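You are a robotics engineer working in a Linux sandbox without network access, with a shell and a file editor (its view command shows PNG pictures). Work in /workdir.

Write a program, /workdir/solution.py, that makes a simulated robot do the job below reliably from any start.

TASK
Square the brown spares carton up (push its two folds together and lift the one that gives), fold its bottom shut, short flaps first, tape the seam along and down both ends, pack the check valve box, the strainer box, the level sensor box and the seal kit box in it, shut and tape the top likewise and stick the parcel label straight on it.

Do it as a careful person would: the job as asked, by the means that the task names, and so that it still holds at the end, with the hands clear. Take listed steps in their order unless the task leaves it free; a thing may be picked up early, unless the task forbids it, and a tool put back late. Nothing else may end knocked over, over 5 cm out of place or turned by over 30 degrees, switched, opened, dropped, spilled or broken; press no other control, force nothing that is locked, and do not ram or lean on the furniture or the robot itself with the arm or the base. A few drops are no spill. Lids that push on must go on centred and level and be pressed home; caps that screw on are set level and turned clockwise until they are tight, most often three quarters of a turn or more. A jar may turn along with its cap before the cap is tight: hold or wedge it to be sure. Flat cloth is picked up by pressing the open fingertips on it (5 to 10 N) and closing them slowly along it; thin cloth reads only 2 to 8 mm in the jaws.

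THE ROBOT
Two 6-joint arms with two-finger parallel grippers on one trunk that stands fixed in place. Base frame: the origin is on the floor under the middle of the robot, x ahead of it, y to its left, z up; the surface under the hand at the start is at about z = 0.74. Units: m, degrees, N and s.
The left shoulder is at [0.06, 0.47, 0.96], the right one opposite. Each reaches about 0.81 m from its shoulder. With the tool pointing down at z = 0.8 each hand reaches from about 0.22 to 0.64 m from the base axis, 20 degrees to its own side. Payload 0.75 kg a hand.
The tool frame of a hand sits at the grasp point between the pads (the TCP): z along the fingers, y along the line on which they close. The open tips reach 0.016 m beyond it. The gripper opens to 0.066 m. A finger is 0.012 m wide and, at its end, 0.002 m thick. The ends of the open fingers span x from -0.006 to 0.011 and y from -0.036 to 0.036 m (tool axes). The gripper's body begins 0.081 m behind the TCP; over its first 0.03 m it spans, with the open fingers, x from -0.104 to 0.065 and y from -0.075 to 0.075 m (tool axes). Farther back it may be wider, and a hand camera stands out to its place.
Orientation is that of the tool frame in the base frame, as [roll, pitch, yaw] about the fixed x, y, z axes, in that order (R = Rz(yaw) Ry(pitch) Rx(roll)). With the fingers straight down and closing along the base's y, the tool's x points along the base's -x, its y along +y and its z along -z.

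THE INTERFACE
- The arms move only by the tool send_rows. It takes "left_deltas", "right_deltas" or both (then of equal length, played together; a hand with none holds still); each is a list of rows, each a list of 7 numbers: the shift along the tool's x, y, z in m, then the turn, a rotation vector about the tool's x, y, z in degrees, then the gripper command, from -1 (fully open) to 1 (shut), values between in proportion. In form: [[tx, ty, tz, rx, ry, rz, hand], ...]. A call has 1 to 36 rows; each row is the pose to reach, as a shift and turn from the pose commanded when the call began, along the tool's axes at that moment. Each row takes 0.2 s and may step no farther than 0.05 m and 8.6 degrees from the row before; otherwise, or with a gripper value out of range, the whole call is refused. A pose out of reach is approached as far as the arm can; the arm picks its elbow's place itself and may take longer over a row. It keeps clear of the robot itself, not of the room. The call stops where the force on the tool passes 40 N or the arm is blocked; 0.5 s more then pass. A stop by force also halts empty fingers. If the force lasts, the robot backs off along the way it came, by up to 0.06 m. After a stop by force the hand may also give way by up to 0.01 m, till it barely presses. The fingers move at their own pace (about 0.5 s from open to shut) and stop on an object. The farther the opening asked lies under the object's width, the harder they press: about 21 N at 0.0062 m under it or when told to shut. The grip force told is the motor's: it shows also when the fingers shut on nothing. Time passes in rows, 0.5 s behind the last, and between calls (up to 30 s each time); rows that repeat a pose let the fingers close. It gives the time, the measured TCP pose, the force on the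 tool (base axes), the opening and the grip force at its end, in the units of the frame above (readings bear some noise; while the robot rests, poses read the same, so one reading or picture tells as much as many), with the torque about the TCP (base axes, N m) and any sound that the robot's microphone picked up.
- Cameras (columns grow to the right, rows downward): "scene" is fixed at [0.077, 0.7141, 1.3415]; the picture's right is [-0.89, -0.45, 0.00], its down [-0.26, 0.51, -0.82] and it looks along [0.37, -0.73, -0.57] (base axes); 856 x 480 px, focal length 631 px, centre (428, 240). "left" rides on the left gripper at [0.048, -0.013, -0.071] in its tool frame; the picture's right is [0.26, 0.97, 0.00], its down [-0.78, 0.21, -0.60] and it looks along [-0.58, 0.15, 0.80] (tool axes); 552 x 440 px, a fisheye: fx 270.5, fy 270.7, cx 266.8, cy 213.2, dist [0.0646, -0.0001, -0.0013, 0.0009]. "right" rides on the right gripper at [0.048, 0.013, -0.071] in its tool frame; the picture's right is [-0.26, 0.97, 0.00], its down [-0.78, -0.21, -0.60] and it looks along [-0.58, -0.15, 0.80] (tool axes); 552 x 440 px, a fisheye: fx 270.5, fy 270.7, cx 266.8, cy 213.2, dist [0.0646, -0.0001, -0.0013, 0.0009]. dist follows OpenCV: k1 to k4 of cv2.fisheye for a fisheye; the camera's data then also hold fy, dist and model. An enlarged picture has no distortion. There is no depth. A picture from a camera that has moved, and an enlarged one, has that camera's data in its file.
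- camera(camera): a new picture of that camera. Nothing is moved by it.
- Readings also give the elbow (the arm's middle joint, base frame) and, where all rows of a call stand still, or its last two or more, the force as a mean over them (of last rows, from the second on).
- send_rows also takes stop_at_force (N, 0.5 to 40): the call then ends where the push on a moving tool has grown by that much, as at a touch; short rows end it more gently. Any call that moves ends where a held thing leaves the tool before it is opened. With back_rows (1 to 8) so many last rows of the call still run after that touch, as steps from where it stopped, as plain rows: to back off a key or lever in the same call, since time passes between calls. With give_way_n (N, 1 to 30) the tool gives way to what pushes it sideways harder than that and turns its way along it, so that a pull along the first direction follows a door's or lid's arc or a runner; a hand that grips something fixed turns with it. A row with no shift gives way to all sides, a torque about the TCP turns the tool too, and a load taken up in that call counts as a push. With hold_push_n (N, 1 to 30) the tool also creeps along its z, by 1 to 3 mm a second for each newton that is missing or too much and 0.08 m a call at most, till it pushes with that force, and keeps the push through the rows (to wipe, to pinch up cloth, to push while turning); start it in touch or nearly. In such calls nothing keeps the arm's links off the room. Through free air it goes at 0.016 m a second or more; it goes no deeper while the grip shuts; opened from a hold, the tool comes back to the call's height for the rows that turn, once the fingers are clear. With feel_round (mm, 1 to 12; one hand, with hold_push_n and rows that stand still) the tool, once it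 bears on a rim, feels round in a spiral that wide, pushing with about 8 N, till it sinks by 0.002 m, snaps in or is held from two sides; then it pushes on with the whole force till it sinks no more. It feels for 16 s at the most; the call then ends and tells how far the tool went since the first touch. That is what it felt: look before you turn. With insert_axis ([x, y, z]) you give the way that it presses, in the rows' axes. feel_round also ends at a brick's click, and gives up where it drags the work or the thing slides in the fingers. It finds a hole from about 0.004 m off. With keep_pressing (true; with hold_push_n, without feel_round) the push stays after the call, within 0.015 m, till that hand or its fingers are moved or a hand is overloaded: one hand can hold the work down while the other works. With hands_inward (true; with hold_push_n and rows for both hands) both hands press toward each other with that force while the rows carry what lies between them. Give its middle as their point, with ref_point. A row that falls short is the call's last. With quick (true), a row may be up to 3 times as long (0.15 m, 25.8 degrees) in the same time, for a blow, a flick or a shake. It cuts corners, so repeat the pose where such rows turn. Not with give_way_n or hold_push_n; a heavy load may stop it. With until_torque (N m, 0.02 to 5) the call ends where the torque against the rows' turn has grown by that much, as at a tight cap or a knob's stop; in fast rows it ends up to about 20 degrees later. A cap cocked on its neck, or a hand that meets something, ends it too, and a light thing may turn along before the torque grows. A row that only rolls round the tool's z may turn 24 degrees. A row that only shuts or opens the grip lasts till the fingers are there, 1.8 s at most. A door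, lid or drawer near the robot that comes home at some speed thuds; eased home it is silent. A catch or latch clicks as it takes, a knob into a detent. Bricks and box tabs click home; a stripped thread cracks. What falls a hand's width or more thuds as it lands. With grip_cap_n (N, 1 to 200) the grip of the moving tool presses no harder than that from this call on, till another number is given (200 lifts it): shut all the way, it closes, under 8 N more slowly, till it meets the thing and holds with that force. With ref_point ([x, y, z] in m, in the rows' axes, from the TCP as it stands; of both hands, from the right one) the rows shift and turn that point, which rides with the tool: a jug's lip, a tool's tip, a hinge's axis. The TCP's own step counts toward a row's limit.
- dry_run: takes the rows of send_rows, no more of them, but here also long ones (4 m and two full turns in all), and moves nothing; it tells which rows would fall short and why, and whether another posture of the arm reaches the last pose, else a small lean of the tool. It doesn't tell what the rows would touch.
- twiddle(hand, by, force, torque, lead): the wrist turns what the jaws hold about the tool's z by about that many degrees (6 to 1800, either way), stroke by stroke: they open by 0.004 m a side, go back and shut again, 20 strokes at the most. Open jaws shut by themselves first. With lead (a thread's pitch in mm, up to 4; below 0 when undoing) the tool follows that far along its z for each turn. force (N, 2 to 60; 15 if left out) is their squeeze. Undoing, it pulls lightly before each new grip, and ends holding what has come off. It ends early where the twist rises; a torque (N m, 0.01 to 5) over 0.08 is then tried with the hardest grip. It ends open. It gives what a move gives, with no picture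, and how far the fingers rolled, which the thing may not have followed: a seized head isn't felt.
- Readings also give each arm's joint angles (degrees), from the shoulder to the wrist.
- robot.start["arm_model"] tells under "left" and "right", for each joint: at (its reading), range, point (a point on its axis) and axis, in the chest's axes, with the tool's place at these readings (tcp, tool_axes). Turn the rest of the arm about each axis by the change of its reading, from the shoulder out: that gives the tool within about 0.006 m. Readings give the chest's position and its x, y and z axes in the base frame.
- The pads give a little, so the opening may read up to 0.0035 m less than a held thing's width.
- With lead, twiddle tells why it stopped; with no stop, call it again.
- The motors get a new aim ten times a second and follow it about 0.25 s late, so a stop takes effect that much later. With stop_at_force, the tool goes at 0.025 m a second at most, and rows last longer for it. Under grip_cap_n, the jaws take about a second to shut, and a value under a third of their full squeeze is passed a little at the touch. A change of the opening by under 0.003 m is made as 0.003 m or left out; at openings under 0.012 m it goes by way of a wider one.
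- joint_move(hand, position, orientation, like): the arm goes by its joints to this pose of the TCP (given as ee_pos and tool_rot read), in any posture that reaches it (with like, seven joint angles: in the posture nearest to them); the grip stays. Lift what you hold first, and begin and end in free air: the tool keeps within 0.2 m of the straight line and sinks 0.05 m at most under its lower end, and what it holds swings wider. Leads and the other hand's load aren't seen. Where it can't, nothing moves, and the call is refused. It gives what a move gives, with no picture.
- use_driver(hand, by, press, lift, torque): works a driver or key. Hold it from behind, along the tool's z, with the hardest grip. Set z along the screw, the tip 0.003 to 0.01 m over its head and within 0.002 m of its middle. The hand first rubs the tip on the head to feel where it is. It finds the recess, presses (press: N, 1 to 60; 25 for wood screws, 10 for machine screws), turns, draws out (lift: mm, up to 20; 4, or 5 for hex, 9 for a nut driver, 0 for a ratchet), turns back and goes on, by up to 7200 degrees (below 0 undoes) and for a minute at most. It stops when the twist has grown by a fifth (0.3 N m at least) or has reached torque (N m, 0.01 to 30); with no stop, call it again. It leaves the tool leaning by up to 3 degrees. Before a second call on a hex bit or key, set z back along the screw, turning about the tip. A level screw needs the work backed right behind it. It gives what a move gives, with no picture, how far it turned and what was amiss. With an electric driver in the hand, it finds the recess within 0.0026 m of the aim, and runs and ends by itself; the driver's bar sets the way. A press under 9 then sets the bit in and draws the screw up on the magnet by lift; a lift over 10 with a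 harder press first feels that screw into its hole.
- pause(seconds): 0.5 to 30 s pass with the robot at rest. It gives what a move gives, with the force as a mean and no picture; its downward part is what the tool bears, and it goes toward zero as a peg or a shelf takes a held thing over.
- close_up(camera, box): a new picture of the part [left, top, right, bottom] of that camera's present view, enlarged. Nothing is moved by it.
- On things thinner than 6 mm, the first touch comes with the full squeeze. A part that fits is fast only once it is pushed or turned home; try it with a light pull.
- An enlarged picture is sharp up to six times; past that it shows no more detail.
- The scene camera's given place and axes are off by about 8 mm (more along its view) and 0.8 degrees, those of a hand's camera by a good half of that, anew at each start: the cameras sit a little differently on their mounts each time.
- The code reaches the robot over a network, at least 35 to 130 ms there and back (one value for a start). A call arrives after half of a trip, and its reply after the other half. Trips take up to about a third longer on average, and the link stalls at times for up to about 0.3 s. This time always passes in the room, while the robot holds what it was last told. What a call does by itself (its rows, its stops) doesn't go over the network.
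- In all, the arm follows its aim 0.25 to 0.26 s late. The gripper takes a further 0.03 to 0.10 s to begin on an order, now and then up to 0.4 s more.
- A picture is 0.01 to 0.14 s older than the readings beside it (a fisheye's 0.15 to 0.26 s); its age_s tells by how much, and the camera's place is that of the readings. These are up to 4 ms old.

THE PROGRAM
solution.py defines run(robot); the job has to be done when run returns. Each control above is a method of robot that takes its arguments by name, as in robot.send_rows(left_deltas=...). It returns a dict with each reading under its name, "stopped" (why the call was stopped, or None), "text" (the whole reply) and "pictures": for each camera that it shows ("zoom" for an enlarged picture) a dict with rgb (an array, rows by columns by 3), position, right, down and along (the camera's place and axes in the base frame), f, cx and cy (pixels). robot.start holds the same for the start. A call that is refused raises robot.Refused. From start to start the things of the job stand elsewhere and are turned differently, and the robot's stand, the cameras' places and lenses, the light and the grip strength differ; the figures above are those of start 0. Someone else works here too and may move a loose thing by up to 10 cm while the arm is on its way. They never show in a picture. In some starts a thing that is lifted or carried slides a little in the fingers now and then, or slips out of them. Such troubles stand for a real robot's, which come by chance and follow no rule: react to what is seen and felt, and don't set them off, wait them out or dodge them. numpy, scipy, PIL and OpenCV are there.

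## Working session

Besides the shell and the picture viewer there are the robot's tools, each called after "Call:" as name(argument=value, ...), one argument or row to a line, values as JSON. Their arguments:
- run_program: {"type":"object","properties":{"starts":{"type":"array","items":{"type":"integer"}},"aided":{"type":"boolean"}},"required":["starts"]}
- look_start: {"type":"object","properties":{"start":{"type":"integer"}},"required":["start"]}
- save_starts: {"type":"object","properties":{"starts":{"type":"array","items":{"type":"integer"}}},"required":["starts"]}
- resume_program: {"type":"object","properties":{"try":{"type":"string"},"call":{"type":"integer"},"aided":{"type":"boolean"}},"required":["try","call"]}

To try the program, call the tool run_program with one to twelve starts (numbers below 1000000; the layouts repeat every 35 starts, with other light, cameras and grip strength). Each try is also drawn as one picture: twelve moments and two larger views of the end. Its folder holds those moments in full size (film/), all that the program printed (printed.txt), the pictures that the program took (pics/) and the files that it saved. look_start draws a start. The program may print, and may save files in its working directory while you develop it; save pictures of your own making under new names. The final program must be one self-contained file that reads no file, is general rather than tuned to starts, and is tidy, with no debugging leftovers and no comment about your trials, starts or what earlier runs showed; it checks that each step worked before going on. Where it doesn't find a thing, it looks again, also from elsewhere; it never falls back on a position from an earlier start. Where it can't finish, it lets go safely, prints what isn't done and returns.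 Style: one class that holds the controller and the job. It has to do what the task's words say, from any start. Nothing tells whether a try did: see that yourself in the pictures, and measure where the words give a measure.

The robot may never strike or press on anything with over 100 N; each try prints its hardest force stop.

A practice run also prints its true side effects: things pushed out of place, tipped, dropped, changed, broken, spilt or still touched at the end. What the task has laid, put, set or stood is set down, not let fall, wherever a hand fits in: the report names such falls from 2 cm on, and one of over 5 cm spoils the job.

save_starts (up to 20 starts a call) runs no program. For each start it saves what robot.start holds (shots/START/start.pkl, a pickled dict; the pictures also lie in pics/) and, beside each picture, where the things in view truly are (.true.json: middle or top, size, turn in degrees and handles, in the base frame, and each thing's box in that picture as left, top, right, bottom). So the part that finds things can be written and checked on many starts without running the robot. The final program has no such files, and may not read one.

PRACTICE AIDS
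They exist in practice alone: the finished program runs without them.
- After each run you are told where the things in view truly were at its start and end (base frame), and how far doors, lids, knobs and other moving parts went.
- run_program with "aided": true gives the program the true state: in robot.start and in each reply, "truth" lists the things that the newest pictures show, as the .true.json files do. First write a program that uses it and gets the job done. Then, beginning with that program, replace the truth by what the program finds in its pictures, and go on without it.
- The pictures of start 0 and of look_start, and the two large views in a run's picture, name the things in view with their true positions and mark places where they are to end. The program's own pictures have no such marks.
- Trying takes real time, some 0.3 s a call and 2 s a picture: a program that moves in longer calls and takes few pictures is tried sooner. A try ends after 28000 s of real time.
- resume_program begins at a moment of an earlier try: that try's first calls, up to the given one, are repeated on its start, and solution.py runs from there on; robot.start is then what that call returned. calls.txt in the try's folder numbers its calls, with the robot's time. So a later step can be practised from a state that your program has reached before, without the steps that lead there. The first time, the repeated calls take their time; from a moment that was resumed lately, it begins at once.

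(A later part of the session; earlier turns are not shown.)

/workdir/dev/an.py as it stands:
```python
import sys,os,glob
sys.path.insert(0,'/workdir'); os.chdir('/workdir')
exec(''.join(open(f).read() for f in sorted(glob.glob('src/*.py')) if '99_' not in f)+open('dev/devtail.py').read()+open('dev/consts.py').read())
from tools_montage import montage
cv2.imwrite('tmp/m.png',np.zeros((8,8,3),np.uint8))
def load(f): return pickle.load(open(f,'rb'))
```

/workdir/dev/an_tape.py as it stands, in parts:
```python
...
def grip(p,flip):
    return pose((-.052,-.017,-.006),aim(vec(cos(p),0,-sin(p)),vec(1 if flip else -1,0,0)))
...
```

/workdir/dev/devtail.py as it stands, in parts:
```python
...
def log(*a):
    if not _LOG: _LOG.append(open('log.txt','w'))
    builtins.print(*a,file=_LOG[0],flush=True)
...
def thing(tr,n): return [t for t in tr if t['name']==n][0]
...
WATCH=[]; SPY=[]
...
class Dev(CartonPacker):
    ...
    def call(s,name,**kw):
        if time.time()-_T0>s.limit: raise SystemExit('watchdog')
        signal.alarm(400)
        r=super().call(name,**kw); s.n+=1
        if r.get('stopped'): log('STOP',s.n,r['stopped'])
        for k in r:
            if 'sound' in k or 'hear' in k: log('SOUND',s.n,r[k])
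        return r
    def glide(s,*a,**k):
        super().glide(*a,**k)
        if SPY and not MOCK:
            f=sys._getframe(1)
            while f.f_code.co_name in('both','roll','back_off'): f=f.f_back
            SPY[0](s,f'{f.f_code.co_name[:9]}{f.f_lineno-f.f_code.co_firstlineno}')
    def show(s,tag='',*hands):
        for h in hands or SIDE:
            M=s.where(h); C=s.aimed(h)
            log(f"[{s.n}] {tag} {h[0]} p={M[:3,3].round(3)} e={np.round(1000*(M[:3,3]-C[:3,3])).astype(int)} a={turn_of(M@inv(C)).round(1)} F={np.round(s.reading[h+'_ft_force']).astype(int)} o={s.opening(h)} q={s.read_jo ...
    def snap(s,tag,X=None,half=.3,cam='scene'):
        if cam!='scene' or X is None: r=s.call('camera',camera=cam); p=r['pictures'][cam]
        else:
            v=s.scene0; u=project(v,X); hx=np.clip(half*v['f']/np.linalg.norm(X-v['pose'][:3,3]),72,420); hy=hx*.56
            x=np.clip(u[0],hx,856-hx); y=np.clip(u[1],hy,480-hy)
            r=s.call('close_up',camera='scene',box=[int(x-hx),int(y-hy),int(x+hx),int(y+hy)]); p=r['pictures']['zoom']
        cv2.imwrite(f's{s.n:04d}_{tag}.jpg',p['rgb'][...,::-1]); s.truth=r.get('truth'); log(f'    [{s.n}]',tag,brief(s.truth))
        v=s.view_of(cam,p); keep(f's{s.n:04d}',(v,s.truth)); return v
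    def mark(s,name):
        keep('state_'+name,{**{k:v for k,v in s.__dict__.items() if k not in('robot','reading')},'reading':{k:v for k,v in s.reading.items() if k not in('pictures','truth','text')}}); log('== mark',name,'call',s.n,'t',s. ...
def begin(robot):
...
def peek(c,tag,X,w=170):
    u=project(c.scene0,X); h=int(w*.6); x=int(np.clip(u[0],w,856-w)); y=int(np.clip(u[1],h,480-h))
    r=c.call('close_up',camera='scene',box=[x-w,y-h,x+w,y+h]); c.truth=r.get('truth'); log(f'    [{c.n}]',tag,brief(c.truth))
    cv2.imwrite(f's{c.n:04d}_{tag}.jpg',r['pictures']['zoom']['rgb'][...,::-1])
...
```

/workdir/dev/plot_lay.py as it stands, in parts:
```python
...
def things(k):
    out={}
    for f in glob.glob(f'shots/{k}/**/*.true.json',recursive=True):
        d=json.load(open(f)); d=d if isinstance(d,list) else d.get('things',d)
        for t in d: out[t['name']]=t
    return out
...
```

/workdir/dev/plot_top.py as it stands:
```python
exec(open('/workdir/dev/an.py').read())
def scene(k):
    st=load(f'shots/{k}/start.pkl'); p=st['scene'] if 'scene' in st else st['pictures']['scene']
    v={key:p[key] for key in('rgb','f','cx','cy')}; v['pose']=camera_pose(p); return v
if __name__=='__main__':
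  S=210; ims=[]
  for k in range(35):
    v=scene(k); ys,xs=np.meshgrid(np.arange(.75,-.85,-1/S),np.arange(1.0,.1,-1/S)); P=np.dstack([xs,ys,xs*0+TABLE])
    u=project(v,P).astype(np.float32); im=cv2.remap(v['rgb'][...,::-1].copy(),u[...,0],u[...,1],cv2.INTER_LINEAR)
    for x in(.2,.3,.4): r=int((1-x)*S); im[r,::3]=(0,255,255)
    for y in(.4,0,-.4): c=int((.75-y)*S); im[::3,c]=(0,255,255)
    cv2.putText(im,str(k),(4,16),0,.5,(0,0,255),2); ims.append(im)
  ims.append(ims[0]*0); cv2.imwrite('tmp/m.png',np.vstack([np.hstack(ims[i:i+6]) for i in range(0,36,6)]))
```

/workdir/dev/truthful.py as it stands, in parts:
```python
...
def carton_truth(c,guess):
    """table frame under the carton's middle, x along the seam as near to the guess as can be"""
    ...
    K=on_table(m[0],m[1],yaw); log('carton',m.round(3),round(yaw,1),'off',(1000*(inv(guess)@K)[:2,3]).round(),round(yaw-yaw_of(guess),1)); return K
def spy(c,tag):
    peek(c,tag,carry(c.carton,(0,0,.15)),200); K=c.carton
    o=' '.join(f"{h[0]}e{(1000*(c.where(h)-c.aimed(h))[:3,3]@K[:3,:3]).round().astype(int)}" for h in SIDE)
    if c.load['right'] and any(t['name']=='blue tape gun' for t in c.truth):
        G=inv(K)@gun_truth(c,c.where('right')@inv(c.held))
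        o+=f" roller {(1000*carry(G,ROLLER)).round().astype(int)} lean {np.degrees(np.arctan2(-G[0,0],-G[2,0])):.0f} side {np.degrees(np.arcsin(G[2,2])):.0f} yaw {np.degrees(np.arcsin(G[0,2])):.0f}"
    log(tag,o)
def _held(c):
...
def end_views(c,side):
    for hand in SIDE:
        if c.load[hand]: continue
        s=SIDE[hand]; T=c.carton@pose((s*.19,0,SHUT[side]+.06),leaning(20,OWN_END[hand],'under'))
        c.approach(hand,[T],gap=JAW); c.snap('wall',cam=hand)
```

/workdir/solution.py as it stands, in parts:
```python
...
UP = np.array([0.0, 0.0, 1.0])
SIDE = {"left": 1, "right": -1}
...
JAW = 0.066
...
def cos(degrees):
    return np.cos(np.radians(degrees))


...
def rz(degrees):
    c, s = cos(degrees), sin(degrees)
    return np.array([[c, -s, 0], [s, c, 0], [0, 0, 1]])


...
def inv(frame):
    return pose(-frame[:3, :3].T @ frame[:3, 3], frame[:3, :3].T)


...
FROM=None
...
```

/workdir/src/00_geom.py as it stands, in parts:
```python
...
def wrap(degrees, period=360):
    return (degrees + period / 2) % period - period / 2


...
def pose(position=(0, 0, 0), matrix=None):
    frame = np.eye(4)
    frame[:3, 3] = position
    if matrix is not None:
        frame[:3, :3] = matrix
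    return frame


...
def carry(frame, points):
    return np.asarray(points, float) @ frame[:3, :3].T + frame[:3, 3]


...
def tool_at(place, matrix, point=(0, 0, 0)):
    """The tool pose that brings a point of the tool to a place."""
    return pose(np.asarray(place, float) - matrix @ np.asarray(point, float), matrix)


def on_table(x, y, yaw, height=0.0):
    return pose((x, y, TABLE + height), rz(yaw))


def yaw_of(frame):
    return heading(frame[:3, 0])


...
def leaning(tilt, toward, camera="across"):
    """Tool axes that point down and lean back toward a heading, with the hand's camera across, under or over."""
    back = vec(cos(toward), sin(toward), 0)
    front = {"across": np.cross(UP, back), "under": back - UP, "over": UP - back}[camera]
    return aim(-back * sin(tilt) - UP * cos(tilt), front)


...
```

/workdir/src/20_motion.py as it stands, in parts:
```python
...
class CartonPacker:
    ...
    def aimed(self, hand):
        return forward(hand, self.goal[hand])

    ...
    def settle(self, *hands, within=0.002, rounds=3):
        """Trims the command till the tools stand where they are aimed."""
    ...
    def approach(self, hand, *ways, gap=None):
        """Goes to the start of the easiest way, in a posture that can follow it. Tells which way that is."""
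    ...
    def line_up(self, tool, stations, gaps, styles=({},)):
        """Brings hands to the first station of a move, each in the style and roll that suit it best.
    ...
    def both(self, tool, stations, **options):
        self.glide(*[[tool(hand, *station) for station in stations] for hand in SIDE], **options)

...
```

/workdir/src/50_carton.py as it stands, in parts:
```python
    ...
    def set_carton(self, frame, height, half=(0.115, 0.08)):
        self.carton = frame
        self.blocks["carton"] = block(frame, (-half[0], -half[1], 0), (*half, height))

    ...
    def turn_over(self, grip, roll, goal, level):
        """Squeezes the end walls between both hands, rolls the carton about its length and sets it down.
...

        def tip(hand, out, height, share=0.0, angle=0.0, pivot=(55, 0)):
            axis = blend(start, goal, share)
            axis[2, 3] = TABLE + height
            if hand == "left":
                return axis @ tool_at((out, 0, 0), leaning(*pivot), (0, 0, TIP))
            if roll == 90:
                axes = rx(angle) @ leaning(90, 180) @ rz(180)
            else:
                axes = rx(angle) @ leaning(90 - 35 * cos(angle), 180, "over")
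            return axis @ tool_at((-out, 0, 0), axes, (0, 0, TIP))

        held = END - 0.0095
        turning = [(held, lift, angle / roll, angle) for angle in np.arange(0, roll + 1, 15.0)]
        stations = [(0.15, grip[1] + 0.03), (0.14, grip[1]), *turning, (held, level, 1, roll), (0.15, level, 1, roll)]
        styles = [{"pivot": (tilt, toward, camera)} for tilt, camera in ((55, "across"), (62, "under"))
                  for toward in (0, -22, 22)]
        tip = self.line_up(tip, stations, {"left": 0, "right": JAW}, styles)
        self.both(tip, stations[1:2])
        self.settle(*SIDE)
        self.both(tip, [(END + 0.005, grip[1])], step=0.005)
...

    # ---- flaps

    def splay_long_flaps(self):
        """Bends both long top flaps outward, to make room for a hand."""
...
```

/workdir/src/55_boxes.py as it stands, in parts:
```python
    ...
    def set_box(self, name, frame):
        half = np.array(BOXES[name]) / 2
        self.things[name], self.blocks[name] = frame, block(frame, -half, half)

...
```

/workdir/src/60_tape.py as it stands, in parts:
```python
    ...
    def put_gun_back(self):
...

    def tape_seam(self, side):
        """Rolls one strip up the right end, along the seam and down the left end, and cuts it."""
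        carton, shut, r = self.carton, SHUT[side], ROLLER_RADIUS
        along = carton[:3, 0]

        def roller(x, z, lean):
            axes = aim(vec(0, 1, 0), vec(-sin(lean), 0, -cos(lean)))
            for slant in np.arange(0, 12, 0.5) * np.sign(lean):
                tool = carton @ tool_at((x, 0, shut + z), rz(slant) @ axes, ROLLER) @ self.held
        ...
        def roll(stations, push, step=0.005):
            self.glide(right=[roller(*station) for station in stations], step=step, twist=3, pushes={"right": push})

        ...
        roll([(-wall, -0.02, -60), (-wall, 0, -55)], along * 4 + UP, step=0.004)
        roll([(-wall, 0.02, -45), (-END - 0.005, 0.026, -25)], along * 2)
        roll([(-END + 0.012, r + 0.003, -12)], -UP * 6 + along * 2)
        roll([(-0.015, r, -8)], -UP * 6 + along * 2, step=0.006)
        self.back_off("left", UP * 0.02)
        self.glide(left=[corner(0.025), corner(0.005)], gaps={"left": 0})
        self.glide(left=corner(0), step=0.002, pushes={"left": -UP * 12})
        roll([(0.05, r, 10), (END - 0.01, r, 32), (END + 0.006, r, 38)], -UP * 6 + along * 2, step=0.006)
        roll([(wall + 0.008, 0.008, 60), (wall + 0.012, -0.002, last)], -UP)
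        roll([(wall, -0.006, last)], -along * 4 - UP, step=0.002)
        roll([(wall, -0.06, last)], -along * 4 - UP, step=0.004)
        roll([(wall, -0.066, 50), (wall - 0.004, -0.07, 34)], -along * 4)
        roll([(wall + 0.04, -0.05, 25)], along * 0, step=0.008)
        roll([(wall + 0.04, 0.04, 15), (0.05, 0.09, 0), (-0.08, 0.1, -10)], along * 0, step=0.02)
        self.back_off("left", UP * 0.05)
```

```bash
cd /workdir && ./lg2 040_start14 130 | tail -n +14; grep -E "^    .* k " runs/040_start14/log.txt | sed -E 's/box=[^ ]* *[^ ]* *[^ ]* y[^ ]* t[^ ]* //g' | cut -c1-170;  ls runs/040_start14/*.jpg | sed 's/.*\/s0//; s/.jpg//; s/tape_seam/t/' | tr '\n' ' '
```

```text
SOUND 121 rip, rip, rip, rip, rip
tape_seam36 le[-1 -5 1] re[ 7 4 -9] roller [121 2 182] lean 37 side -1 yaw 3
tape_seam37 le[-1 -5 1] re[ 0 1 -1] roller [136 1 183] lean 80 side -4 yaw -4
SOUND 127 rip
tape_seam38 le[-1 -4 1] re[-4 -3 2] roller [119 -1 184] lean 81 side -4 yaw -1
tape_seam39 le[-1 -4 1] re[-7 -6 16] roller [107 8 186] lean 94 side 5 yaw 1
tape_seam40 le[-1 -4 1] re[-14 -5 22] roller [ 32 29 189] lean 58 side 21 yaw -5
tape_seam41 le[-1 -4 1] re[-9 -3 17] roller [ 75 35 190] lean 48 side 21 yaw -9
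SOUND 135 snap
tape_seam42 le[-1 -4 1] re[ 2 2 -2] roller [-72 26 272] lean -13 side 5 yaw -2
tape_seam43 le[ 0 -5 -4] re[ 2 2 -2] roller [-73 26 272] lean -13 side 5 yaw -1
== mark taped call 138 t 288.6 wall 162
carton [ 0.403 -0.18 0.864] 127.0 off [1. 2.] 0.0
== mark back call 150 t 319.1 wall 188
turn_over26 le[0 1 0] re[ 1 -1 1]
turn_over28 le[-1 0 0] re[ 0 0 -2]
turn_over29 le[ 6 2 -6] re[-16 2 -3]
turn_over30 le[ 3 -13 -8] re[-15 0 5]
STOP 162 stopped in row 6 (right hand): the force on the tool passed its limit at 41 N (the readings are from after the stop); the
STOP 163 stopped in row 5 (right hand): the force on the tool passed its limit at 43 N (the readings are from after the stop); the
    [145] k C=[0.34, -0.224, 0.864] yaw -53.0 tilt 90 bbf=90 btf=-0 bw=93 fbf=90 lbf=90 ltf=-0 lw=87 rbf=90
101_hang 103_t25 105_t27 108_t29 110_t30 112_t31 114_t32 116_t33 118_t34 120_t35 123_t36 126_t37 128_t38 130_t39 132_t40 134_t41 136_t42 138_t43 145_k 147_wall 150_wall 154_turn_over26 156_turn_over28 158_turn_over29 161_turn_over30 
```

```bash
cd /workdir && ./mt 040_start14 3 0.7 154 158 161
```

```text
(no output)
```

View /workdir/tmp/m.png

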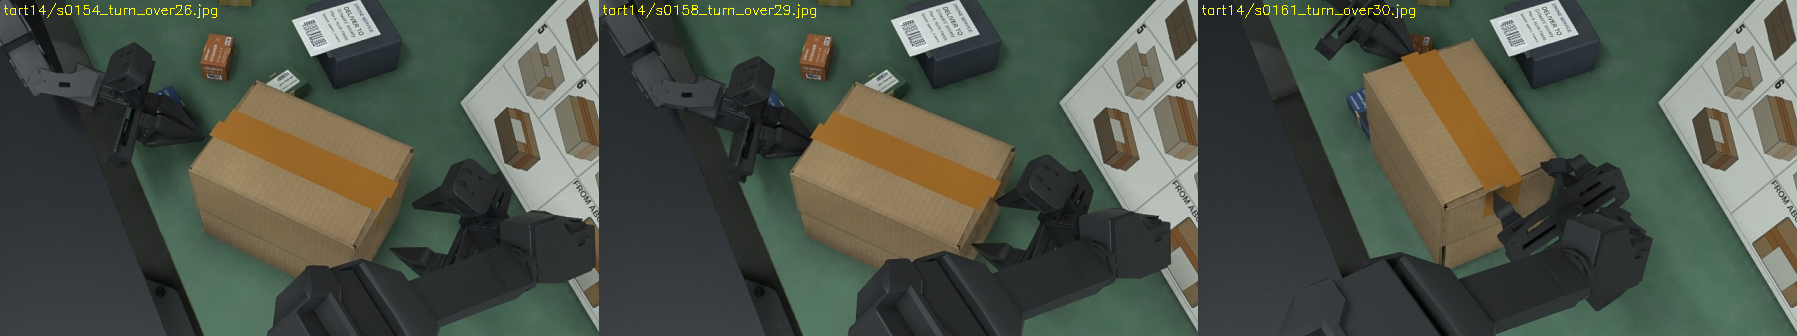

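```bash
cd /workdir && python3 - <<'E'
s=open('src/60_tape.py').read()
s=s.replace("roll([(wall + 0.008, 0.008, 60), (wall + 0.012, -0.002, last)], -UP)","roll([(wall + 0.008, 0.004, 60), (wall + 0.012, -0.018, last)], -UP)")
s=s.replace("roll([(wall, -0.006, last)]","roll([(wall, -0.02, last)]")
open('src/60_tape.py','w').write(s)
d=open('dev/devtail.py').read()
old=d[d.index("    def glide(s,*a,**k):"):d.index("    def show(s")]
new='''    def glide(s,*a,**k):
        f=sys._getframe(1)
        while f.f_code.co_name in('both','roll','back_off'): f=f.f_back
        tag=f'{f.f_code.co_name[:6]}{f.f_lineno-f.f_code.co_firstlineno}'
        n=max([len(w) for w in a if isinstance(w,list)]+[1])
        for i in range(0,n,SPLIT[0]):
            super().glide(*([w[i:i+SPLIT[0]] for w in a] if n>SPLIT[0] else a),**k)
            if SPY and not MOCK and (not ONLY or ONLY[0](tag)): SPY[0](s,tag)
'''
d=d.replace(old,new).replace("SPY=[]","SPY=[]; SPLIT=[99]; ONLY=[]")
d=d.replace("log('STOP',s.n,r['stopped'])","log('STOP',s.n,r['stopped'][:90])")
d+='''
def guarded(f):
    def run(robot):
        try: f(robot)
        except (Trouble,AssertionError):
            if MOCK: raise
            log('FAILED',''.join(traceback.format_exc().splitlines(True)[-1:]))
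    return run
'''
open('dev/devtail.py','w').write(d)
t=open('dev/truthful.py').read()
t=t.replace('''    log(tag,o)''','''    else:
        t=[t for t in c.truth if t['name']=='brown spares carton']
        if t: o+=f" C{t[0]['centre']} y{t[0]['yaw']} t{t[0]['tilt']}"
    log(tag,o)''')
open('dev/truthful.py','w').write(t)
E
cat > dev/y1.py <<'E'
TAPE=on_table(.405,-.18,130); PACK=on_table(.37,-.05,103); WATCH[:]=['box']
@guarded
def run(robot):
    c=begin(robot); SPY[:]=[spy]
    if FROM=='gun':
        ONLY[:]=[lambda t:int(t[6:] or 0)>35]; WATCH[:]=[]; c.tape_seam('bottom'); c.mark('taped'); SPY[:]=[]; ONLY[:]=[]
        c.put_gun_back(); c.set_carton(carton_truth(c,c.carton),.174); end_views(c,'bottom'); c.mark('back')
    SPY[:]=[spy]; SPLIT[0]=1
    P=on_table(.385,-.105,100)
    c.turn_over((0,.12),180,P,.06); c.set_carton(carton_truth(c,P),.175); c.mark('flipped')
E
sed -i 's/^def spy(c,tag):/def spy(c,tag):\n    if tag=="turn_o31": assert thing(c.truth,"brown spares carton")["centre"][2]>.88/' dev/truthful.py
./mk dev/y1.py 039_start14 gun && time timeout 250 python3 dev/mock.py 14
```

```text
resume call 99
14 ok t=152
real	0m1.316s
user	0m1.398s
sys	0m0.059s
```

Call:
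resume_program(
  try="039_start14",
  call=99,
  aided=true,
)

```text
start 14: the program ran to its end; ended at 358 s after 79 calls; force stops 2, the hardest at 41 N; side effects: pk carton right is still touched; pk carton left is still touched; picture: runs/041_start14/film.png
truly, at the start (base frame, m): brown spares carton middle [0.417, -0.181, 0.742], turned -88.0 degrees; check valve box middle [0.47, 0.027, 0.757], turned -165.0 degrees; brown spares carton inside top [0.375, -0.183, 0.818], turned -88.0 degrees; strainer box middle [0.405, 0.126, 0.76], turned 55.0 degrees; level sensor box middle [0.302, 0.059, 0.755], turned 96.0 degrees; seal kit box middle [0.488, 0.253, 0.754], turned 151.0 degrees; parcel label middle [0.577, 0.062, 0.815], turned -93.0 degrees; brown spares carton left bottom flap middle [0.333, -0.149, 0.748], turned to 0.0 degrees (shut 90.0, open 0.0); brown spares carton left wall middle [0.415, -0.146, 0.748], turned to 2.0 degrees (shut 90.0, open 0.0); brown spares carton front bottom flap middle [0.33, -0.185, 0.742], turned to 0.0 degrees (shut 90.0, open 0.0); brown spares carton left top flap middle [0.498, -0.143, 0.748], turned to 0.0 degrees (shut 90.0, open 0.0); brown spares carton front top flap middle [0.503, -0.178, 0.742], turned to 0.0 degrees (shut 90.0, open 0.0); brown spares carton back bottom flap middle [0.336, -0.334, 0.751], turned to 0.0 degrees (shut 90.0, open 0.0); brown spares carton back wall middle [0.422, -0.331, 0.751], turned to 178.0 degrees (shut 90.0, open 0.0); brown spares carton back top flap middle [0.508, -0.328, 0.751], turned to 0.0 degrees (shut 90.0, open 0.0); label feeder middle [0.603, 0.061, 0.777], turned -93.0 degrees
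truly, at the end (base frame, m): brown spares carton middle [0.299, -0.112, 0.864], turned -84.0 degrees; check valve box middle [0.475, 0.033, 0.757], turned -168.0 degrees; brown spares carton inside top [0.376, -0.103, 0.906], turned -84.0 degrees; strainer box middle [0.405, 0.127, 0.76], turned 55.0 degrees; level sensor box middle [0.302, 0.059, 0.755], turned 96.0 degrees; seal kit box middle [0.488, 0.253, 0.754], turned 151.0 degrees; parcel label middle [0.577, 0.062, 0.815], turned -93.0 degrees; brown spares carton left wall middle [0.364, 0.005, 0.864], turned to 87.4 degrees (shut 90.0, open 0.0); brown spares carton left bottom flap middle [0.367, -0.033, 0.908], turned to 89.8 degrees (shut 90.0, open 0.0); brown spares carton right bottom flap middle [0.386, -0.18, 0.908], turned to 89.8 degrees (shut 90.0, open 0.0); brown spares carton right wall middle [0.388, -0.218, 0.864], turned to 87.4 degrees (shut 90.0, open 0.0); brown spares carton left top flap middle [0.364, 0.005, 0.782], turned to -0.0 degrees (shut 90.0, open 0.0); brown spares carton back bottom flap middle [0.415, -0.106, 0.912], turned to 90.1 degrees (shut 90.0, open 0.0); brown spares carton front bottom flap middle [0.337, -0.107, 0.912], turned to 90.1 degrees (shut 90.0, open 0.0); brown spares carton right top flap middle [0.388, -0.218, 0.782], turned to -0.0 degrees (shut 90.0, open 0.0); brown spares carton back wall middle [0.453, -0.102, 0.864], turned to 92.6 degrees (shut 90.0, open 0.0)
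truly, parts that move: brown spares carton left bottom flap turns from 90 (shut) to 0 (open) degrees: 0 at the start, 0 to 90 on the way, 89.8 at the end; brown spares carton left wall turns from 90 (shut) to 0 (open) degrees: 2 at the start, 2 to 87.5 on the way, 87.4 at the end; brown spares carton front bottom flap turns from 90 (shut) to 0 (open) degrees: 0 at the start, 0 to 90.3 on the way, 90.1 at the end; brown spares carton left top flap turns from 90 (shut) to 0 (open) degrees: 0 at the start, 0 to 0 on the way, -0 at the end; brown spares carton front top flap turns from 90 (shut) to 0 (open) degrees: 0 at the start, -0.8 to 0 on the way, -0.3 at the end; brown spares carton back bottom flap turns from 90 (shut) to 0 (open) degrees: 0 at the start, 0 to 90.3 on the way, 90.1 at the end; brown spares carton back wall turns from 90 (shut) to 0 (open) degrees: 178 at the start, 92.5 to 178 on the way, 92.6 at the end; brown spares carton back top flap turns from 90 (shut) to 0 (open) degrees: 0 at the start, 0 to 0 on the way, 0 at the end
```

```bash
cd /workdir && ./lg2 041_start14 130 | tail -n +5;  ls runs/041_start14/*.jpg | sed 's/.*\/s0//; s/.jpg//; s/tape_s/t/' | tr '\n' ' '
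```

```text
SOUND 112 rip, rip, rip, rip, rip
tape_s36 le[-1 -4 1] re[ 6 3 -9] roller [120 1 184] lean 37 side -1 yaw 3
tape_s37 le[-1 -5 1] re[-1 1 0] roller [136 0 168] lean 81 side -4 yaw -3
SOUND 118 rip
tape_s38 le[-1 -5 0] re[ 0 -2 0] roller [126 -3 162] lean 79 side -5 yaw -1
SOUND 120 rip
tape_s39 le[-1 -5 0] re[-3 -2 3] roller [126 0 120] lean 78 side -5 yaw 0
tape_s40 le[-1 -4 0] re[2 1 5] roller [137 -6 109] lean 27 side -2 yaw 4
tape_s41 le[-1 -4 1] re[-2 -1 -7] roller [175 -3 120] lean 19 side 0 yaw 5
SOUND 126 snap
tape_s42 le[-1 -4 1] re[ 2 1 -1] roller [-76 1 274] lean -12 side 1 yaw 2
tape_s43 le[ 0 -6 -5] re[ 2 1 -1] roller [-75 0 275] lean -12 side 1 yaw 2
== mark taped call 129 t 287.6 wall 86
carton [ 0.408 -0.183 0.864] 128.0 off [-4. -0.] 1.0
== mark back call 141 t 319.3 wall 109
turn_o26 le[0 0 0] re[ 1 -1 2] C[0.345, -0.228, 0.864] y-52.0 t90
turn_o28 le[0 0 1] re[ 1 1 -4] C[0.345, -0.228, 0.864] y-52.0 t90
turn_o29 le[ 5 4 -8] re[-17 3 -2] C[0.349, -0.232, 0.864] y-51.0 t90
turn_o30 le[ 5 2 -11] re[-17 5 -7] C[0.349, -0.232, 0.865] y-52.0 t90
turn_o30 le[ 3 6 -8] re[-16 4 0] C[0.348, -0.234, 0.864] y-48.0 t90
turn_o30 le[ 2 6 -8] re[-16 4 -1] C[0.347, -0.231, 0.864] y-45.0 t90
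turn_o30 le[ 4 5 -8] re[-15 2 1] C[0.344, -0.218, 0.864] y-49.0 t90
turn_o30 le[ 3 4 -7] re[-17 1 4] C[0.338, -0.21, 0.864] y-52.0 t90
turn_o30 le[ 3 2 -8] re[-17 0 8] C[0.331, -0.201, 0.864] y-55.0 t90
turn_o30 le[ 2 -3 -7] re[-18 -1 7] C[0.327, -0.182, 0.866] y-63.0 t90
turn_o30 le[ 2 -7 -7] re[-17 1 3] C[0.321, -0.166, 0.868] y-70.0 t90
turn_o30 le[ 2 -9 -5] re[-17 1 -2] C[0.314, -0.153, 0.869] y-74.0 t90
turn_o30 le[ 2 -11 -8] re[-16 2 -5] C[0.306, -0.14, 0.868] y-80.0 t90
turn_o30 le[ 2 -12 -7] re[-15 3 -7] C[0.304, -0.129, 0.868] y-82.0 t90
turn_o30 le[ 3 -13 -11] re[-15 3 -4] C[0.303, -0.118, 0.866] y-84.0 t90
turn_o30 le[ 2 -12 -10] re[-17 1 3] C[0.3, -0.111, 0.876] y-85.0 t95
STOP 177 stopped in row 6 (right hand): the force on the tool passed its limit at 41 N (the reading
STOP 178 stopped in row 4 (right hand): the force on the tool passed its limit at 41 N (the reading
FAILED <run_path>.Trouble: stopped in row 4 (right hand): the force on the tool passed its limit at 41 N (the readings are from af

101_hang 114_t36 117_t37 119_t38 121_t39 123_t40 125_t41 127_t42 129_t43 136_k 138_wall 141_wall 145_turn_o26 148_turn_o28 150_turn_o29 152_turn_o30 154_turn_o30 156_turn_o30 158_turn_o30 160_turn_o30 162_turn_o30 164_turn_o30 166_turn_o30 168_turn_o30 170_turn_o30 172_turn_o30 174_turn_o30 176_turn_o30 
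```

```bash
cd /workdir && ./mt 041_start14 3 0.7 123 138 141 150 152 162
```

```text
(no output)
```

View /workdir/tmp/m.png

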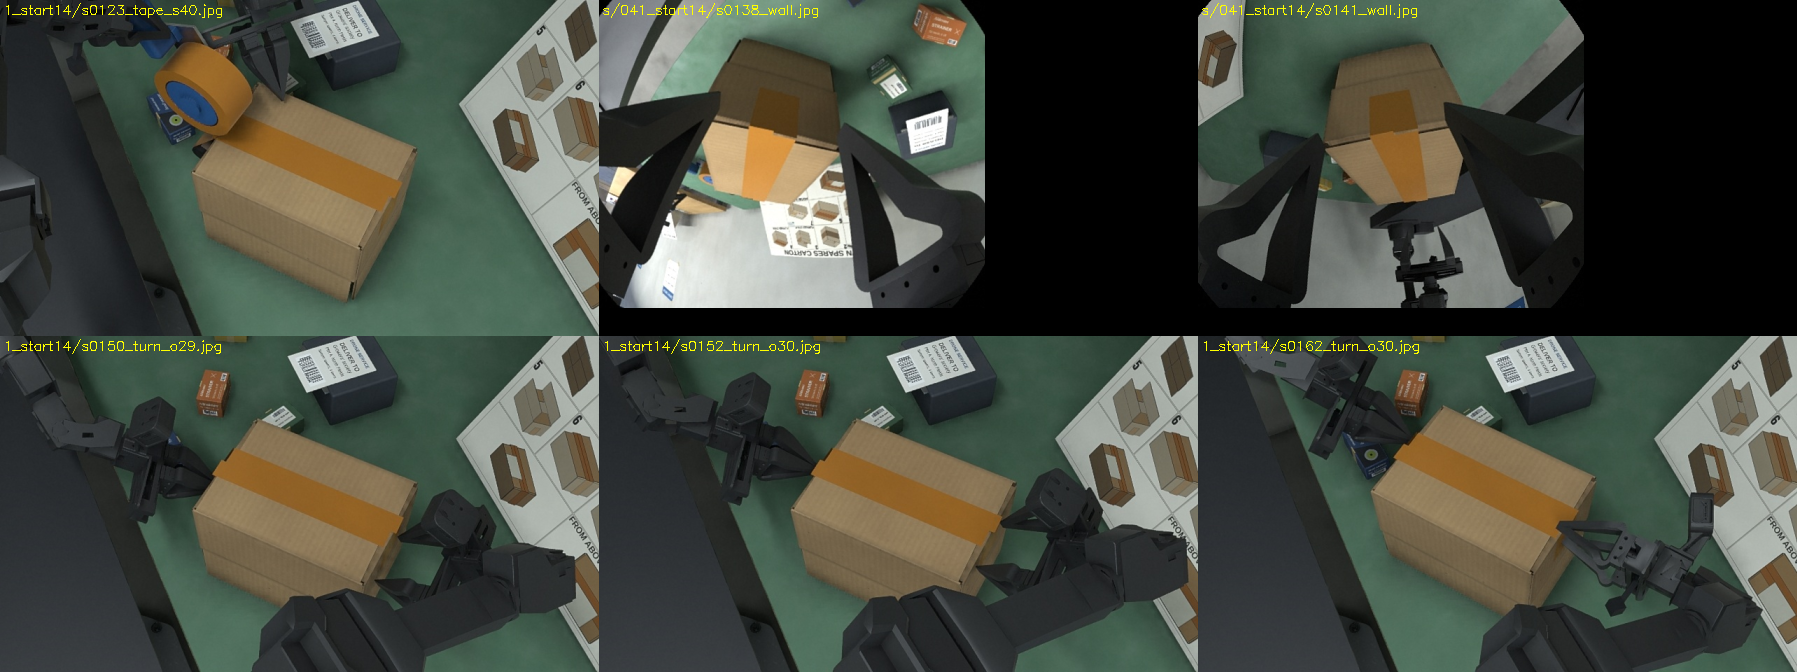

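```bash
cd /workdir
cat > dev/y2.py <<'E'
@guarded
def run(robot):
    c=begin(robot)
    tests=[((55,22,'across'),(90,180,'across'),.025,.095),((55,22,'across'),(55,180,'under'),JAW,.12),((55,22,'across'),(75,180,'over'),JAW,.13),
           ((55,22,'across'),(75,180,'under'),JAW,.12),((62,22,'under'),(90,180,'across'),.025,.095),((55,22,'across'),(55,180,'across'),0,.12)]
    for L,R,gap,z in tests:
        K=c.carton
        tip=lambda h,x,z: K@tool_at((SIDE[h]*x,0,z),leaning(*(L if h=='left' else R)),(0,0,TIP))
        try:
            for h in SIDE: c.approach(h,*[[tip(h,.15,z+.03)@r,tip(h,.1,z)@r] for r in (ROLLS if (L if h=='left' else R)[2]=='across' else ROLLS[:1])],gap=0 if h=='left' else gap)
        except Trouble as e: log(e); continue
        roll={h:inv(tip(h,.15,z+.03))@c.aimed(h) for h in SIDE}; T=lambda h,x,z: tip(h,x,z)@roll[h]
        c.both(T,[(.125,z)]); c.both(T,[(.104,z)],step=.004); c.both(T,[(.104,z+.03)],step=.008)
        spy(c,f'{L}{R}'); log('   ',[(t['name'][20:],t['centre'][2]) for t in c.truth if t['name'].endswith('wall')])
        c.both(T,[(.104,z+.002)],step=.008); c.both(T,[(.15,z+.002)],step=.008); c.set_carton(carton_truth(c,K),.174)
E
./mk dev/y2.py 041_start14 back && time timeout 250 python3 dev/mock.py 14; grep cannot tmp/mock/log.txt
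```

```text
resume call 141
14 ok t=68
the right hand cannot work at [ 0.479 -0.274  0.835]
the right hand cannot work at [ 0.479 -0.274  0.835]
real	0m1.082s
user	0m1.051s
sys	0m0.101s
```

Call:
resume_program(
  try="041_start14",
  call=141,
  aided=true,
)

```text
start 14: the program ran to its end; ended at 387 s after 38 calls; force stops 0; side effects: none; picture: runs/042_start14/film.png
truly, at the start (base frame, m): brown spares carton middle [0.417, -0.181, 0.742], turned -88.0 degrees; check valve box middle [0.47, 0.027, 0.757], turned -165.0 degrees; brown spares carton inside top [0.375, -0.183, 0.818], turned -88.0 degrees; strainer box middle [0.405, 0.126, 0.76], turned 55.0 degrees; level sensor box middle [0.302, 0.059, 0.755], turned 96.0 degrees; seal kit box middle [0.488, 0.253, 0.754], turned 151.0 degrees; parcel label middle [0.577, 0.062, 0.815], turned -93.0 degrees; brown spares carton left bottom flap middle [0.333, -0.149, 0.748], turned to 0.0 degrees (shut 90.0, open 0.0); brown spares carton left wall middle [0.415, -0.146, 0.748], turned to 2.0 degrees (shut 90.0, open 0.0); brown spares carton front bottom flap middle [0.33, -0.185, 0.742], turned to 0.0 degrees (shut 90.0, open 0.0); brown spares carton left top flap middle [0.498, -0.143, 0.748], turned to 0.0 degrees (shut 90.0, open 0.0); brown spares carton front top flap middle [0.503, -0.178, 0.742], turned to 0.0 degrees (shut 90.0, open 0.0); brown spares carton back bottom flap middle [0.336, -0.334, 0.751], turned to 0.0 degrees (shut 90.0, open 0.0); brown spares carton back wall middle [0.422, -0.331, 0.751], turned to 178.0 degrees (shut 90.0, open 0.0); brown spares carton back top flap middle [0.508, -0.328, 0.751], turned to 0.0 degrees (shut 90.0, open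 0.0); label feeder middle [0.603, 0.061, 0.777], turned -93.0 degrees
truly, at the end (base frame, m): brown spares carton middle [0.342, -0.244, 0.864], turned -44.0 degrees; check valve box middle [0.47, 0.027, 0.757], turned -165.0 degrees; brown spares carton inside top [0.395, -0.189, 0.906], turned -44.0 degrees; strainer box middle [0.405, 0.127, 0.76], turned 55.0 degrees; level sensor box middle [0.302, 0.059, 0.755], turned 96.0 degrees; seal kit box middle [0.488, 0.253, 0.754], turned 151.0 degrees; parcel label middle [0.577, 0.062, 0.815], turned -93.0 degrees; brown spares carton right wall middle [0.478, -0.269, 0.864], turned to 87.4 degrees (shut 90.0, open 0.0); brown spares carton left wall middle [0.317, -0.114, 0.864], turned to 87.4 degrees (shut 90.0, open 0.0); brown spares carton right bottom flap middle [0.452, -0.241, 0.908], turned to 89.8 degrees (shut 90.0, open 0.0); brown spares carton left bottom flap middle [0.343, -0.141, 0.908], turned to 89.8 degrees (shut 90.0, open 0.0); brown spares carton left top flap middle [0.317, -0.114, 0.782], turned to -0.0 degrees (shut 90.0, open 0.0); brown spares carton right top flap middle [0.478, -0.269, 0.782], turned to -0.0 degrees (shut 90.0, open 0.0); brown spares carton back bottom flap middle [0.427, -0.166, 0.912], turned to 90.1 degrees (shut 90.0, open 0.0); brown spares carton front bottom flap middle [0.369, -0.217, 0.912], turned to 90.1 degrees (shut 90.0, open 0.0); brown spares carton back wall middle [0.453, -0.138, 0.864], turned to 92.6 degrees (shut 90.0, open 0.0)
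truly, parts that move: brown spares carton left bottom flap turns from 90 (shut) to 0 (open) degrees: 0 at the start, 0 to 90 on the way, 89.8 at the end; brown spares carton left wall turns from 90 (shut) to 0 (open) degrees: 2 at the start, 2 to 87.5 on the way, 87.4 at the end; brown spares carton front bottom flap turns from 90 (shut) to 0 (open) degrees: 0 at the start, 0 to 90.3 on the way, 90.1 at the end; brown spares carton left top flap turns from 90 (shut) to 0 (open) degrees: 0 at the start, 0 to 0 on the way, -0 at the end; brown spares carton front top flap turns from 90 (shut) to 0 (open) degrees: 0 at the start, -0.8 to 0 on the way, -0.3 at the end; brown spares carton back bottom flap turns from 90 (shut) to 0 (open) degrees: 0 at the start, 0 to 90.3 on the way, 90.1 at the end; brown spares carton back wall turns from 90 (shut) to 0 (open) degrees: 178 at the start, 92.5 to 178 on the way, 92.6 at the end; brown spares carton back top flap turns from 90 (shut) to 0 (open) degrees: 0 at the start, 0 to 0 on the way, 0 at the end
```

```bash
cd /workdir && ./lg2 042_start14 170
```

```text
the right hand cannot work at [ 0.479 -0.274 0.835]
(55, 22, 'across')(55, 180, 'under') le[ 6 2 -15] re[-16 3 -4] C[0.351, -0.229, 0.902] y-51.0 t106
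carton [ 0.408 -0.183 0.864] 130.0 off [-0. -0.] 2.0
(55, 22, 'across')(75, 180, 'over') le[ 6 0 -18] re[-15 3 -1] C[0.346, -0.237, 0.887] y-49.0 t90
carton [ 0.403 -0.186 0.864] 132.0 off [1. 5.] 2.0
(55, 22, 'across')(75, 180, 'under') le[ 7 2 -15] re[-13 4 -3] C[0.342, -0.24, 0.887] y-47.0 t90
carton [ 0.398 -0.189 0.864] 134.0 off [1. 6.] 2.0
the right hand cannot work at [ 0.479 -0.272 0.835]
(55, 22, 'across')(55, 180, 'across') le[ 7 4 -12] re[-13 3 -4] C[0.342, -0.245, 0.894] y-44.0 t95
carton [ 0.398 -0.191 0.864] 136.0 off [-1. 2.] 2.0
```

```bash
cd /workdir
python3 - <<'E'
s=open('src/50_carton.py').read()
old=s[s.index("        held = END - 0.0095"):s.index("    # ---- flaps")]
new='''        def squeeze(frame, force):
            return {hand: -SIDE[hand] * force * frame[:3, 0] for hand in SIDE}

        held = END - 0.002
        turning = [(held, lift, angle / roll, angle) for angle in np.arange(0, roll + 1, 15.0)]
        stations = [(0.15, grip[1] + 0.03), (0.14, grip[1]), *turning, (held, level, 1, roll), (0.15, level, 1, roll)]
        styles = [{"toward": toward} for toward in (0, -20, 20)]
        tip = self.line_up(tip, stations, {"left": 0, "right": JAW}, styles)
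        self.both(tip, stations[1:2])
        self.settle(*SIDE)
        self.both(tip, [(END + 0.004, grip[1])], step=0.005)
        self.both(tip, [(held, grip[1])], step=0.0015, pushes=squeeze(start, 6))
        self.both(tip, turning[:1], step=0.008)
        self.both(tip, turning[1:], step=0.01, twist=5, pushes=squeeze(goal, 6))
        self.both(tip, [(held, level, 1, roll)], step=0.008)
        self.both(tip, [(END + 0.004, level, 1, roll)], step=0.0015, pushes=squeeze(goal, 0))
        self.both(tip, stations[-1:], step=0.008)

'''
s=s.replace(old,new)
s=s.replace("angle=0.0, pivot=(55, 0)):","angle=0.0, toward=0):").replace("leaning(*pivot)","leaning(55, toward)").replace("90 - 35 * cos(angle)","90 - 14 * cos(angle)")
open('src/50_carton.py','w').write(s)
t=open('dev/truthful.py').read()
t=t.replace('''    if tag=="turn_o31": assert thing(c.truth,"brown spares carton")["centre"][2]>.88\n''','')
t+='''
def box_truth(c,name):
    peek(c,'b',c.things[name][:3,3],200)
    for t in c.truth:
        if t['name']==name+' box': c.set_box(name,pose(t['centre'],rz(t['yaw']))); return
    log('not seen',name)
def packed(c):
    T=c.carton@pose((.03,0,.26),leaning(25,0,'under')); c.approach('left',[T],gap=JAW); c.snap('in',cam='left')
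    for t in c.truth:
        if 'box' in t['name']: log('   ',t['name'],(1000*carry(inv(c.carton),t['centre'])).round(),wrap(t['yaw']-yaw_of(c.carton),180).round(),t['tilt'])
'''
open('dev/truthful.py','w').write(t)
E
cat > dev/y1.py <<'E'
TAPE=on_table(.39,-.2,131); PACK=on_table(.385,-.105,100)
@guarded
def run(robot):
    c=begin(robot)
    if FROM=='back':
        SPY[:]=[spy]; SPLIT[0]=4
        c.turn_over((0,.117),180,PACK,.062); c.set_carton(carton_truth(c,PACK),.175); c.mark('flipped')
        SPLIT[0]=99; c.splay_long_flaps(); c.set_carton(carton_truth(c,c.carton),.175,(.115,.125)); c.mark('splayed'); SPY[:]=[]
E
./mk dev/y1.py 041_start14 back && time timeout 250 python3 dev/mock.py 14
```

```text
resume call 141
14 ok t=65
real	0m0.953s
user	0m1.021s
sys	0m0.066s
```

Call:
resume_program(
  try="041_start14",
  call=141,
  aided=true,
)

```text
start 14: the program ran to its end; ended at 390 s after 39 calls; force stops 0; side effects: none; picture: runs/043_start14/film.png
truly, at the start (base frame, m): brown spares carton middle [0.417, -0.181, 0.742], turned -88.0 degrees; check valve box middle [0.47, 0.027, 0.757], turned -165.0 degrees; brown spares carton inside top [0.375, -0.183, 0.818], turned -88.0 degrees; strainer box middle [0.405, 0.126, 0.76], turned 55.0 degrees; level sensor box middle [0.302, 0.059, 0.755], turned 96.0 degrees; seal kit box middle [0.488, 0.253, 0.754], turned 151.0 degrees; parcel label middle [0.577, 0.062, 0.815], turned -93.0 degrees; brown spares carton left bottom flap middle [0.333, -0.149, 0.748], turned to 0.0 degrees (shut 90.0, open 0.0); brown spares carton left wall middle [0.415, -0.146, 0.748], turned to 2.0 degrees (shut 90.0, open 0.0); brown spares carton front bottom flap middle [0.33, -0.185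, 0.742], turned to 0.0 degrees (shut 90.0, open 0.0); brown spares carton left top flap middle [0.498, -0.143, 0.748], turned to 0.0 degrees (shut 90.0, open 0.0); brown spares carton front top flap middle [0.503, -0.178, 0.742], turned to 0.0 degrees (shut 90.0, open 0.0); brown spares carton back bottom flap middle [0.336, -0.334, 0.751], turned to 0.0 degrees (shut 90.0, open 0.0); brown spares carton back wall middle [0.422, -0.331, 0.751], turned to 178.0 degrees (shut 90.0, open 0.0); brown spares carton back top flap middle [0.508, -0.328, 0.751], turned to 0.0 degrees (shut 90.0, open 0.0); label feeder middle [0.603, 0.061, 0.777], turned -93.0 degrees
truly, at the end (base frame, m): brown spares carton middle [0.408, -0.112, 0.805], turned -103.0 degrees; check valve box middle [0.458, 0.048, 0.757], turned -173.0 degrees; brown spares carton inside top [0.334, -0.089, 0.764], turned -103.0 degrees; strainer box middle [0.405, 0.127, 0.76], turned 55.0 degrees; level sensor box middle [0.317, 0.056, 0.755], turned 91.0 degrees; seal kit box middle [0.488, 0.253, 0.754], turned 151.0 degrees; parcel label middle [0.577, 0.062, 0.815], turned -93.0 degrees; brown spares carton back top flap middle [0.254, -0.097, 0.89], turned to -1.3 degrees (shut 90.0, open 0.0); brown spares carton front top flap middle [0.404, -0.124, 0.89], turned to 2.9 degrees (shut 90.0, open 0.0); brown spares carton left top flap middle [0.355, -0.002, 0.903], turned to -0.5 degrees (shut 90.0, open 0.0); brown spares carton right top flap middle [0.307, -0.218, 0.87], turned to -0.0 degrees (shut 90.0, open 0.0); brown spares carton back wall middle [0.257, -0.085, 0.805], turned to 92.6 degrees (shut 90.0, open 0.0); brown spares carton left wall middle [0.357, 0.01, 0.821], turned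 to 87.4 degrees (shut 90.0, open 0.0); brown spares carton left bottom flap middle [0.351, -0.021, 0.772], turned to 90.0 degrees (shut 90.0, open 0.0); brown spares carton back bottom flap middle [0.296, -0.086, 0.757], turned to 90.3 degrees (shut 90.0, open 0.0); brown spares carton right wall middle [0.308, -0.206, 0.789], turned to 87.4 degrees (shut 90.0, open 0.0)
truly, parts that move: brown spares carton left bottom flap turns from 90 (shut) to 0 (open) degrees: 0 at the start, 0 to 90 on the way, 90 at the end; brown spares carton left wall turns from 90 (shut) to 0 (open) degrees: 2 at the start, 2 to 87.5 on the way, 87.4 at the end; brown spares carton front bottom flap turns from 90 (shut) to 0 (open) degrees: 0 at the start, 0 to 90.2 on the way, 90.1 at the end; brown spares carton left top flap turns from 90 (shut) to 0 (open) degrees: 0 at the start, -0.5 to 2.5 on the way, -0.5 at the end; brown spares carton front top flap turns from 90 (shut) to 0 (open) degrees: 0 at the start, -0.3 to 3 on the way, 2.9 at the end; brown spares carton back bottom flap turns from 90 (shut) to 0 (open) degrees: 0 at the start, 0 to 90.3 on the way, 90.3 at the end; brown spares carton back wall turns from 90 (shut) to 0 (open) degrees: 178 at the start, 92.5 to 178 on the way, 92.6 at the end; brown spares carton back top flap turns from 90 (shut) to 0 (open) degrees: 0 at the start, -2.7 to 0.8 on the way, -1.3 at the end
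```

```bash
cd /workdir && ./lg2 043_start14 170; grep -E "^    .*(splay|k) " runs/043_start14/log.txt | tail -5 | cut -c1-170; ls runs/043_start14/*.jpg | sed 's/.*\/s0//; s/.jpg//; s/turn_o/t/' | tr '\n' ' '
```

```text
turn_o28 le[0 0 0] re[ 2 -1 1] C[0.345, -0.228, 0.864] y-52.0 t90
turn_o30 le[ 1 -1 2] re[-4 1 -2] C[0.345, -0.228, 0.864] y-52.0 t90
turn_o31 le[ 1 -1 0] re[-7 2 -1] C[0.344, -0.236, 0.864] y-50.0 t90
turn_o32 le[ 2 -2 -9] re[-5 1 -1] C[0.343, -0.234, 0.905] y-50.0 t90
turn_o33 le[ 2 8 -9] re[-7 0 3] C[0.366, -0.18, 0.976] y-58.0 t150
turn_o33 le[ 1 1 -6] re[-8 -1 1] C[0.44, -0.121, 0.971] y-74.0 t150
turn_o33 le[ 4 2 -5] re[-9 -4 2] C[0.471, -0.095, 0.897] y-84.0 t90
turn_o34 le[ 3 -2 -3] re[-11 -8 18] C[0.472, -0.092, 0.832] y-83.0 t102
turn_o35 le[-1 -1 -4] re[ -6 -10 19] C[0.468, -0.092, 0.831] y-82.0 t106
turn_o36 le[-2 0 1] re[ 11 -12 21] C[0.468, -0.092, 0.831] y-82.0 t106
carton [ 0.396 -0.105 0.809] 98.0 off [ -2. -10.] -2.0
== mark flipped call 166 t 355.9 wall 29
splay_11 le[0 0 2] re[ 0 -1 3] C[0.436, -0.077, 0.809] y-94.0 t90
splay_13 le[-7 -6 39] re[1 1 0] C[0.41, -0.085, 0.83] y-90.0 t100
splay_16 le[ 10 2 -34] re[ 1 0 -8] C[0.408, -0.112, 0.805] y-103.0 t90
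carton [ 0.332 -0.098 0.805] 77.0 off [15. 61.] -21.0
== mark splayed call 180 t 389.5 wall 50
    [166] k C=[0.468, -0.092, 0.831] yaw -82.0 tilt 106 bbf=90 bw=93 fbf=90 lbf=90 ltf=-0 lw=87 rbf=90 rtf=-0 rw=87
    [180] k C=[0.408, -0.112, 0.805] yaw -103.0 tilt 90 bbf=90 btf=-1 bw=93 ftf=3 lbf=90 ltf=-0 lw=87 rtf=-0 rw=87
145_t28 149_t30 151_t31 153_t32 155_t33 157_t33 159_t33 161_t34 163_t35 165_t36 166_k 170_splay_11 173_splay_13 179_splay_16 180_k 
```

```bash
cd /workdir
ls pics | head; python3 - <<'E'
import cv2,numpy as np
exec(open('/workdir/dev/plot_top.py').read().split("if __name__")[0])
ims=[]
for k,box in((27,None),(2,None)):
    im=scene(k)['rgb'][...,::-1]; ims.append(im)
cv2.imwrite('tmp/m.png',np.hstack(ims))
E
```

```text
(no output)
```

View /workdir/tmp/m.png

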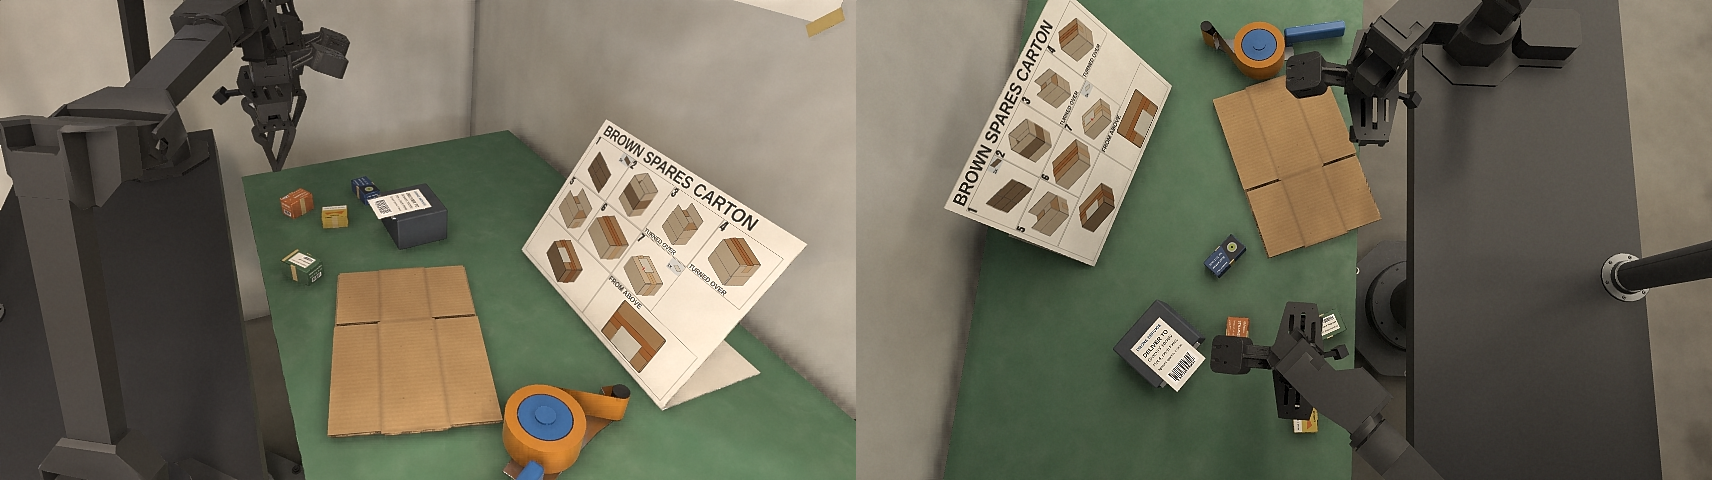

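```bash
cd /workdir && python3 - <<'E'
import cv2,numpy as np
exec(open('/workdir/dev/plot_top.py').read().split("if __name__")[0])
im=scene(27)['rgb'][...,::-1].copy()
H=cv2.getPerspectiveTransform(np.float32([[607,120],[807,244],[664,408],[522,250]]),np.float32([[0,0],[1000,0],[1000,710],[0,710]]))
cv2.imwrite('tmp/m.png',cv2.warpPerspective(im,H,(1000,710),flags=cv2.INTER_CUBIC)[300:])
E
cat start0/pics/000_scene.true.json 2>/dev/null | head -c 300; grep -o '"name": "[^"]*goal[^}]*}' -r shots/0 shots/14 | head
```

```text
(no output)
```

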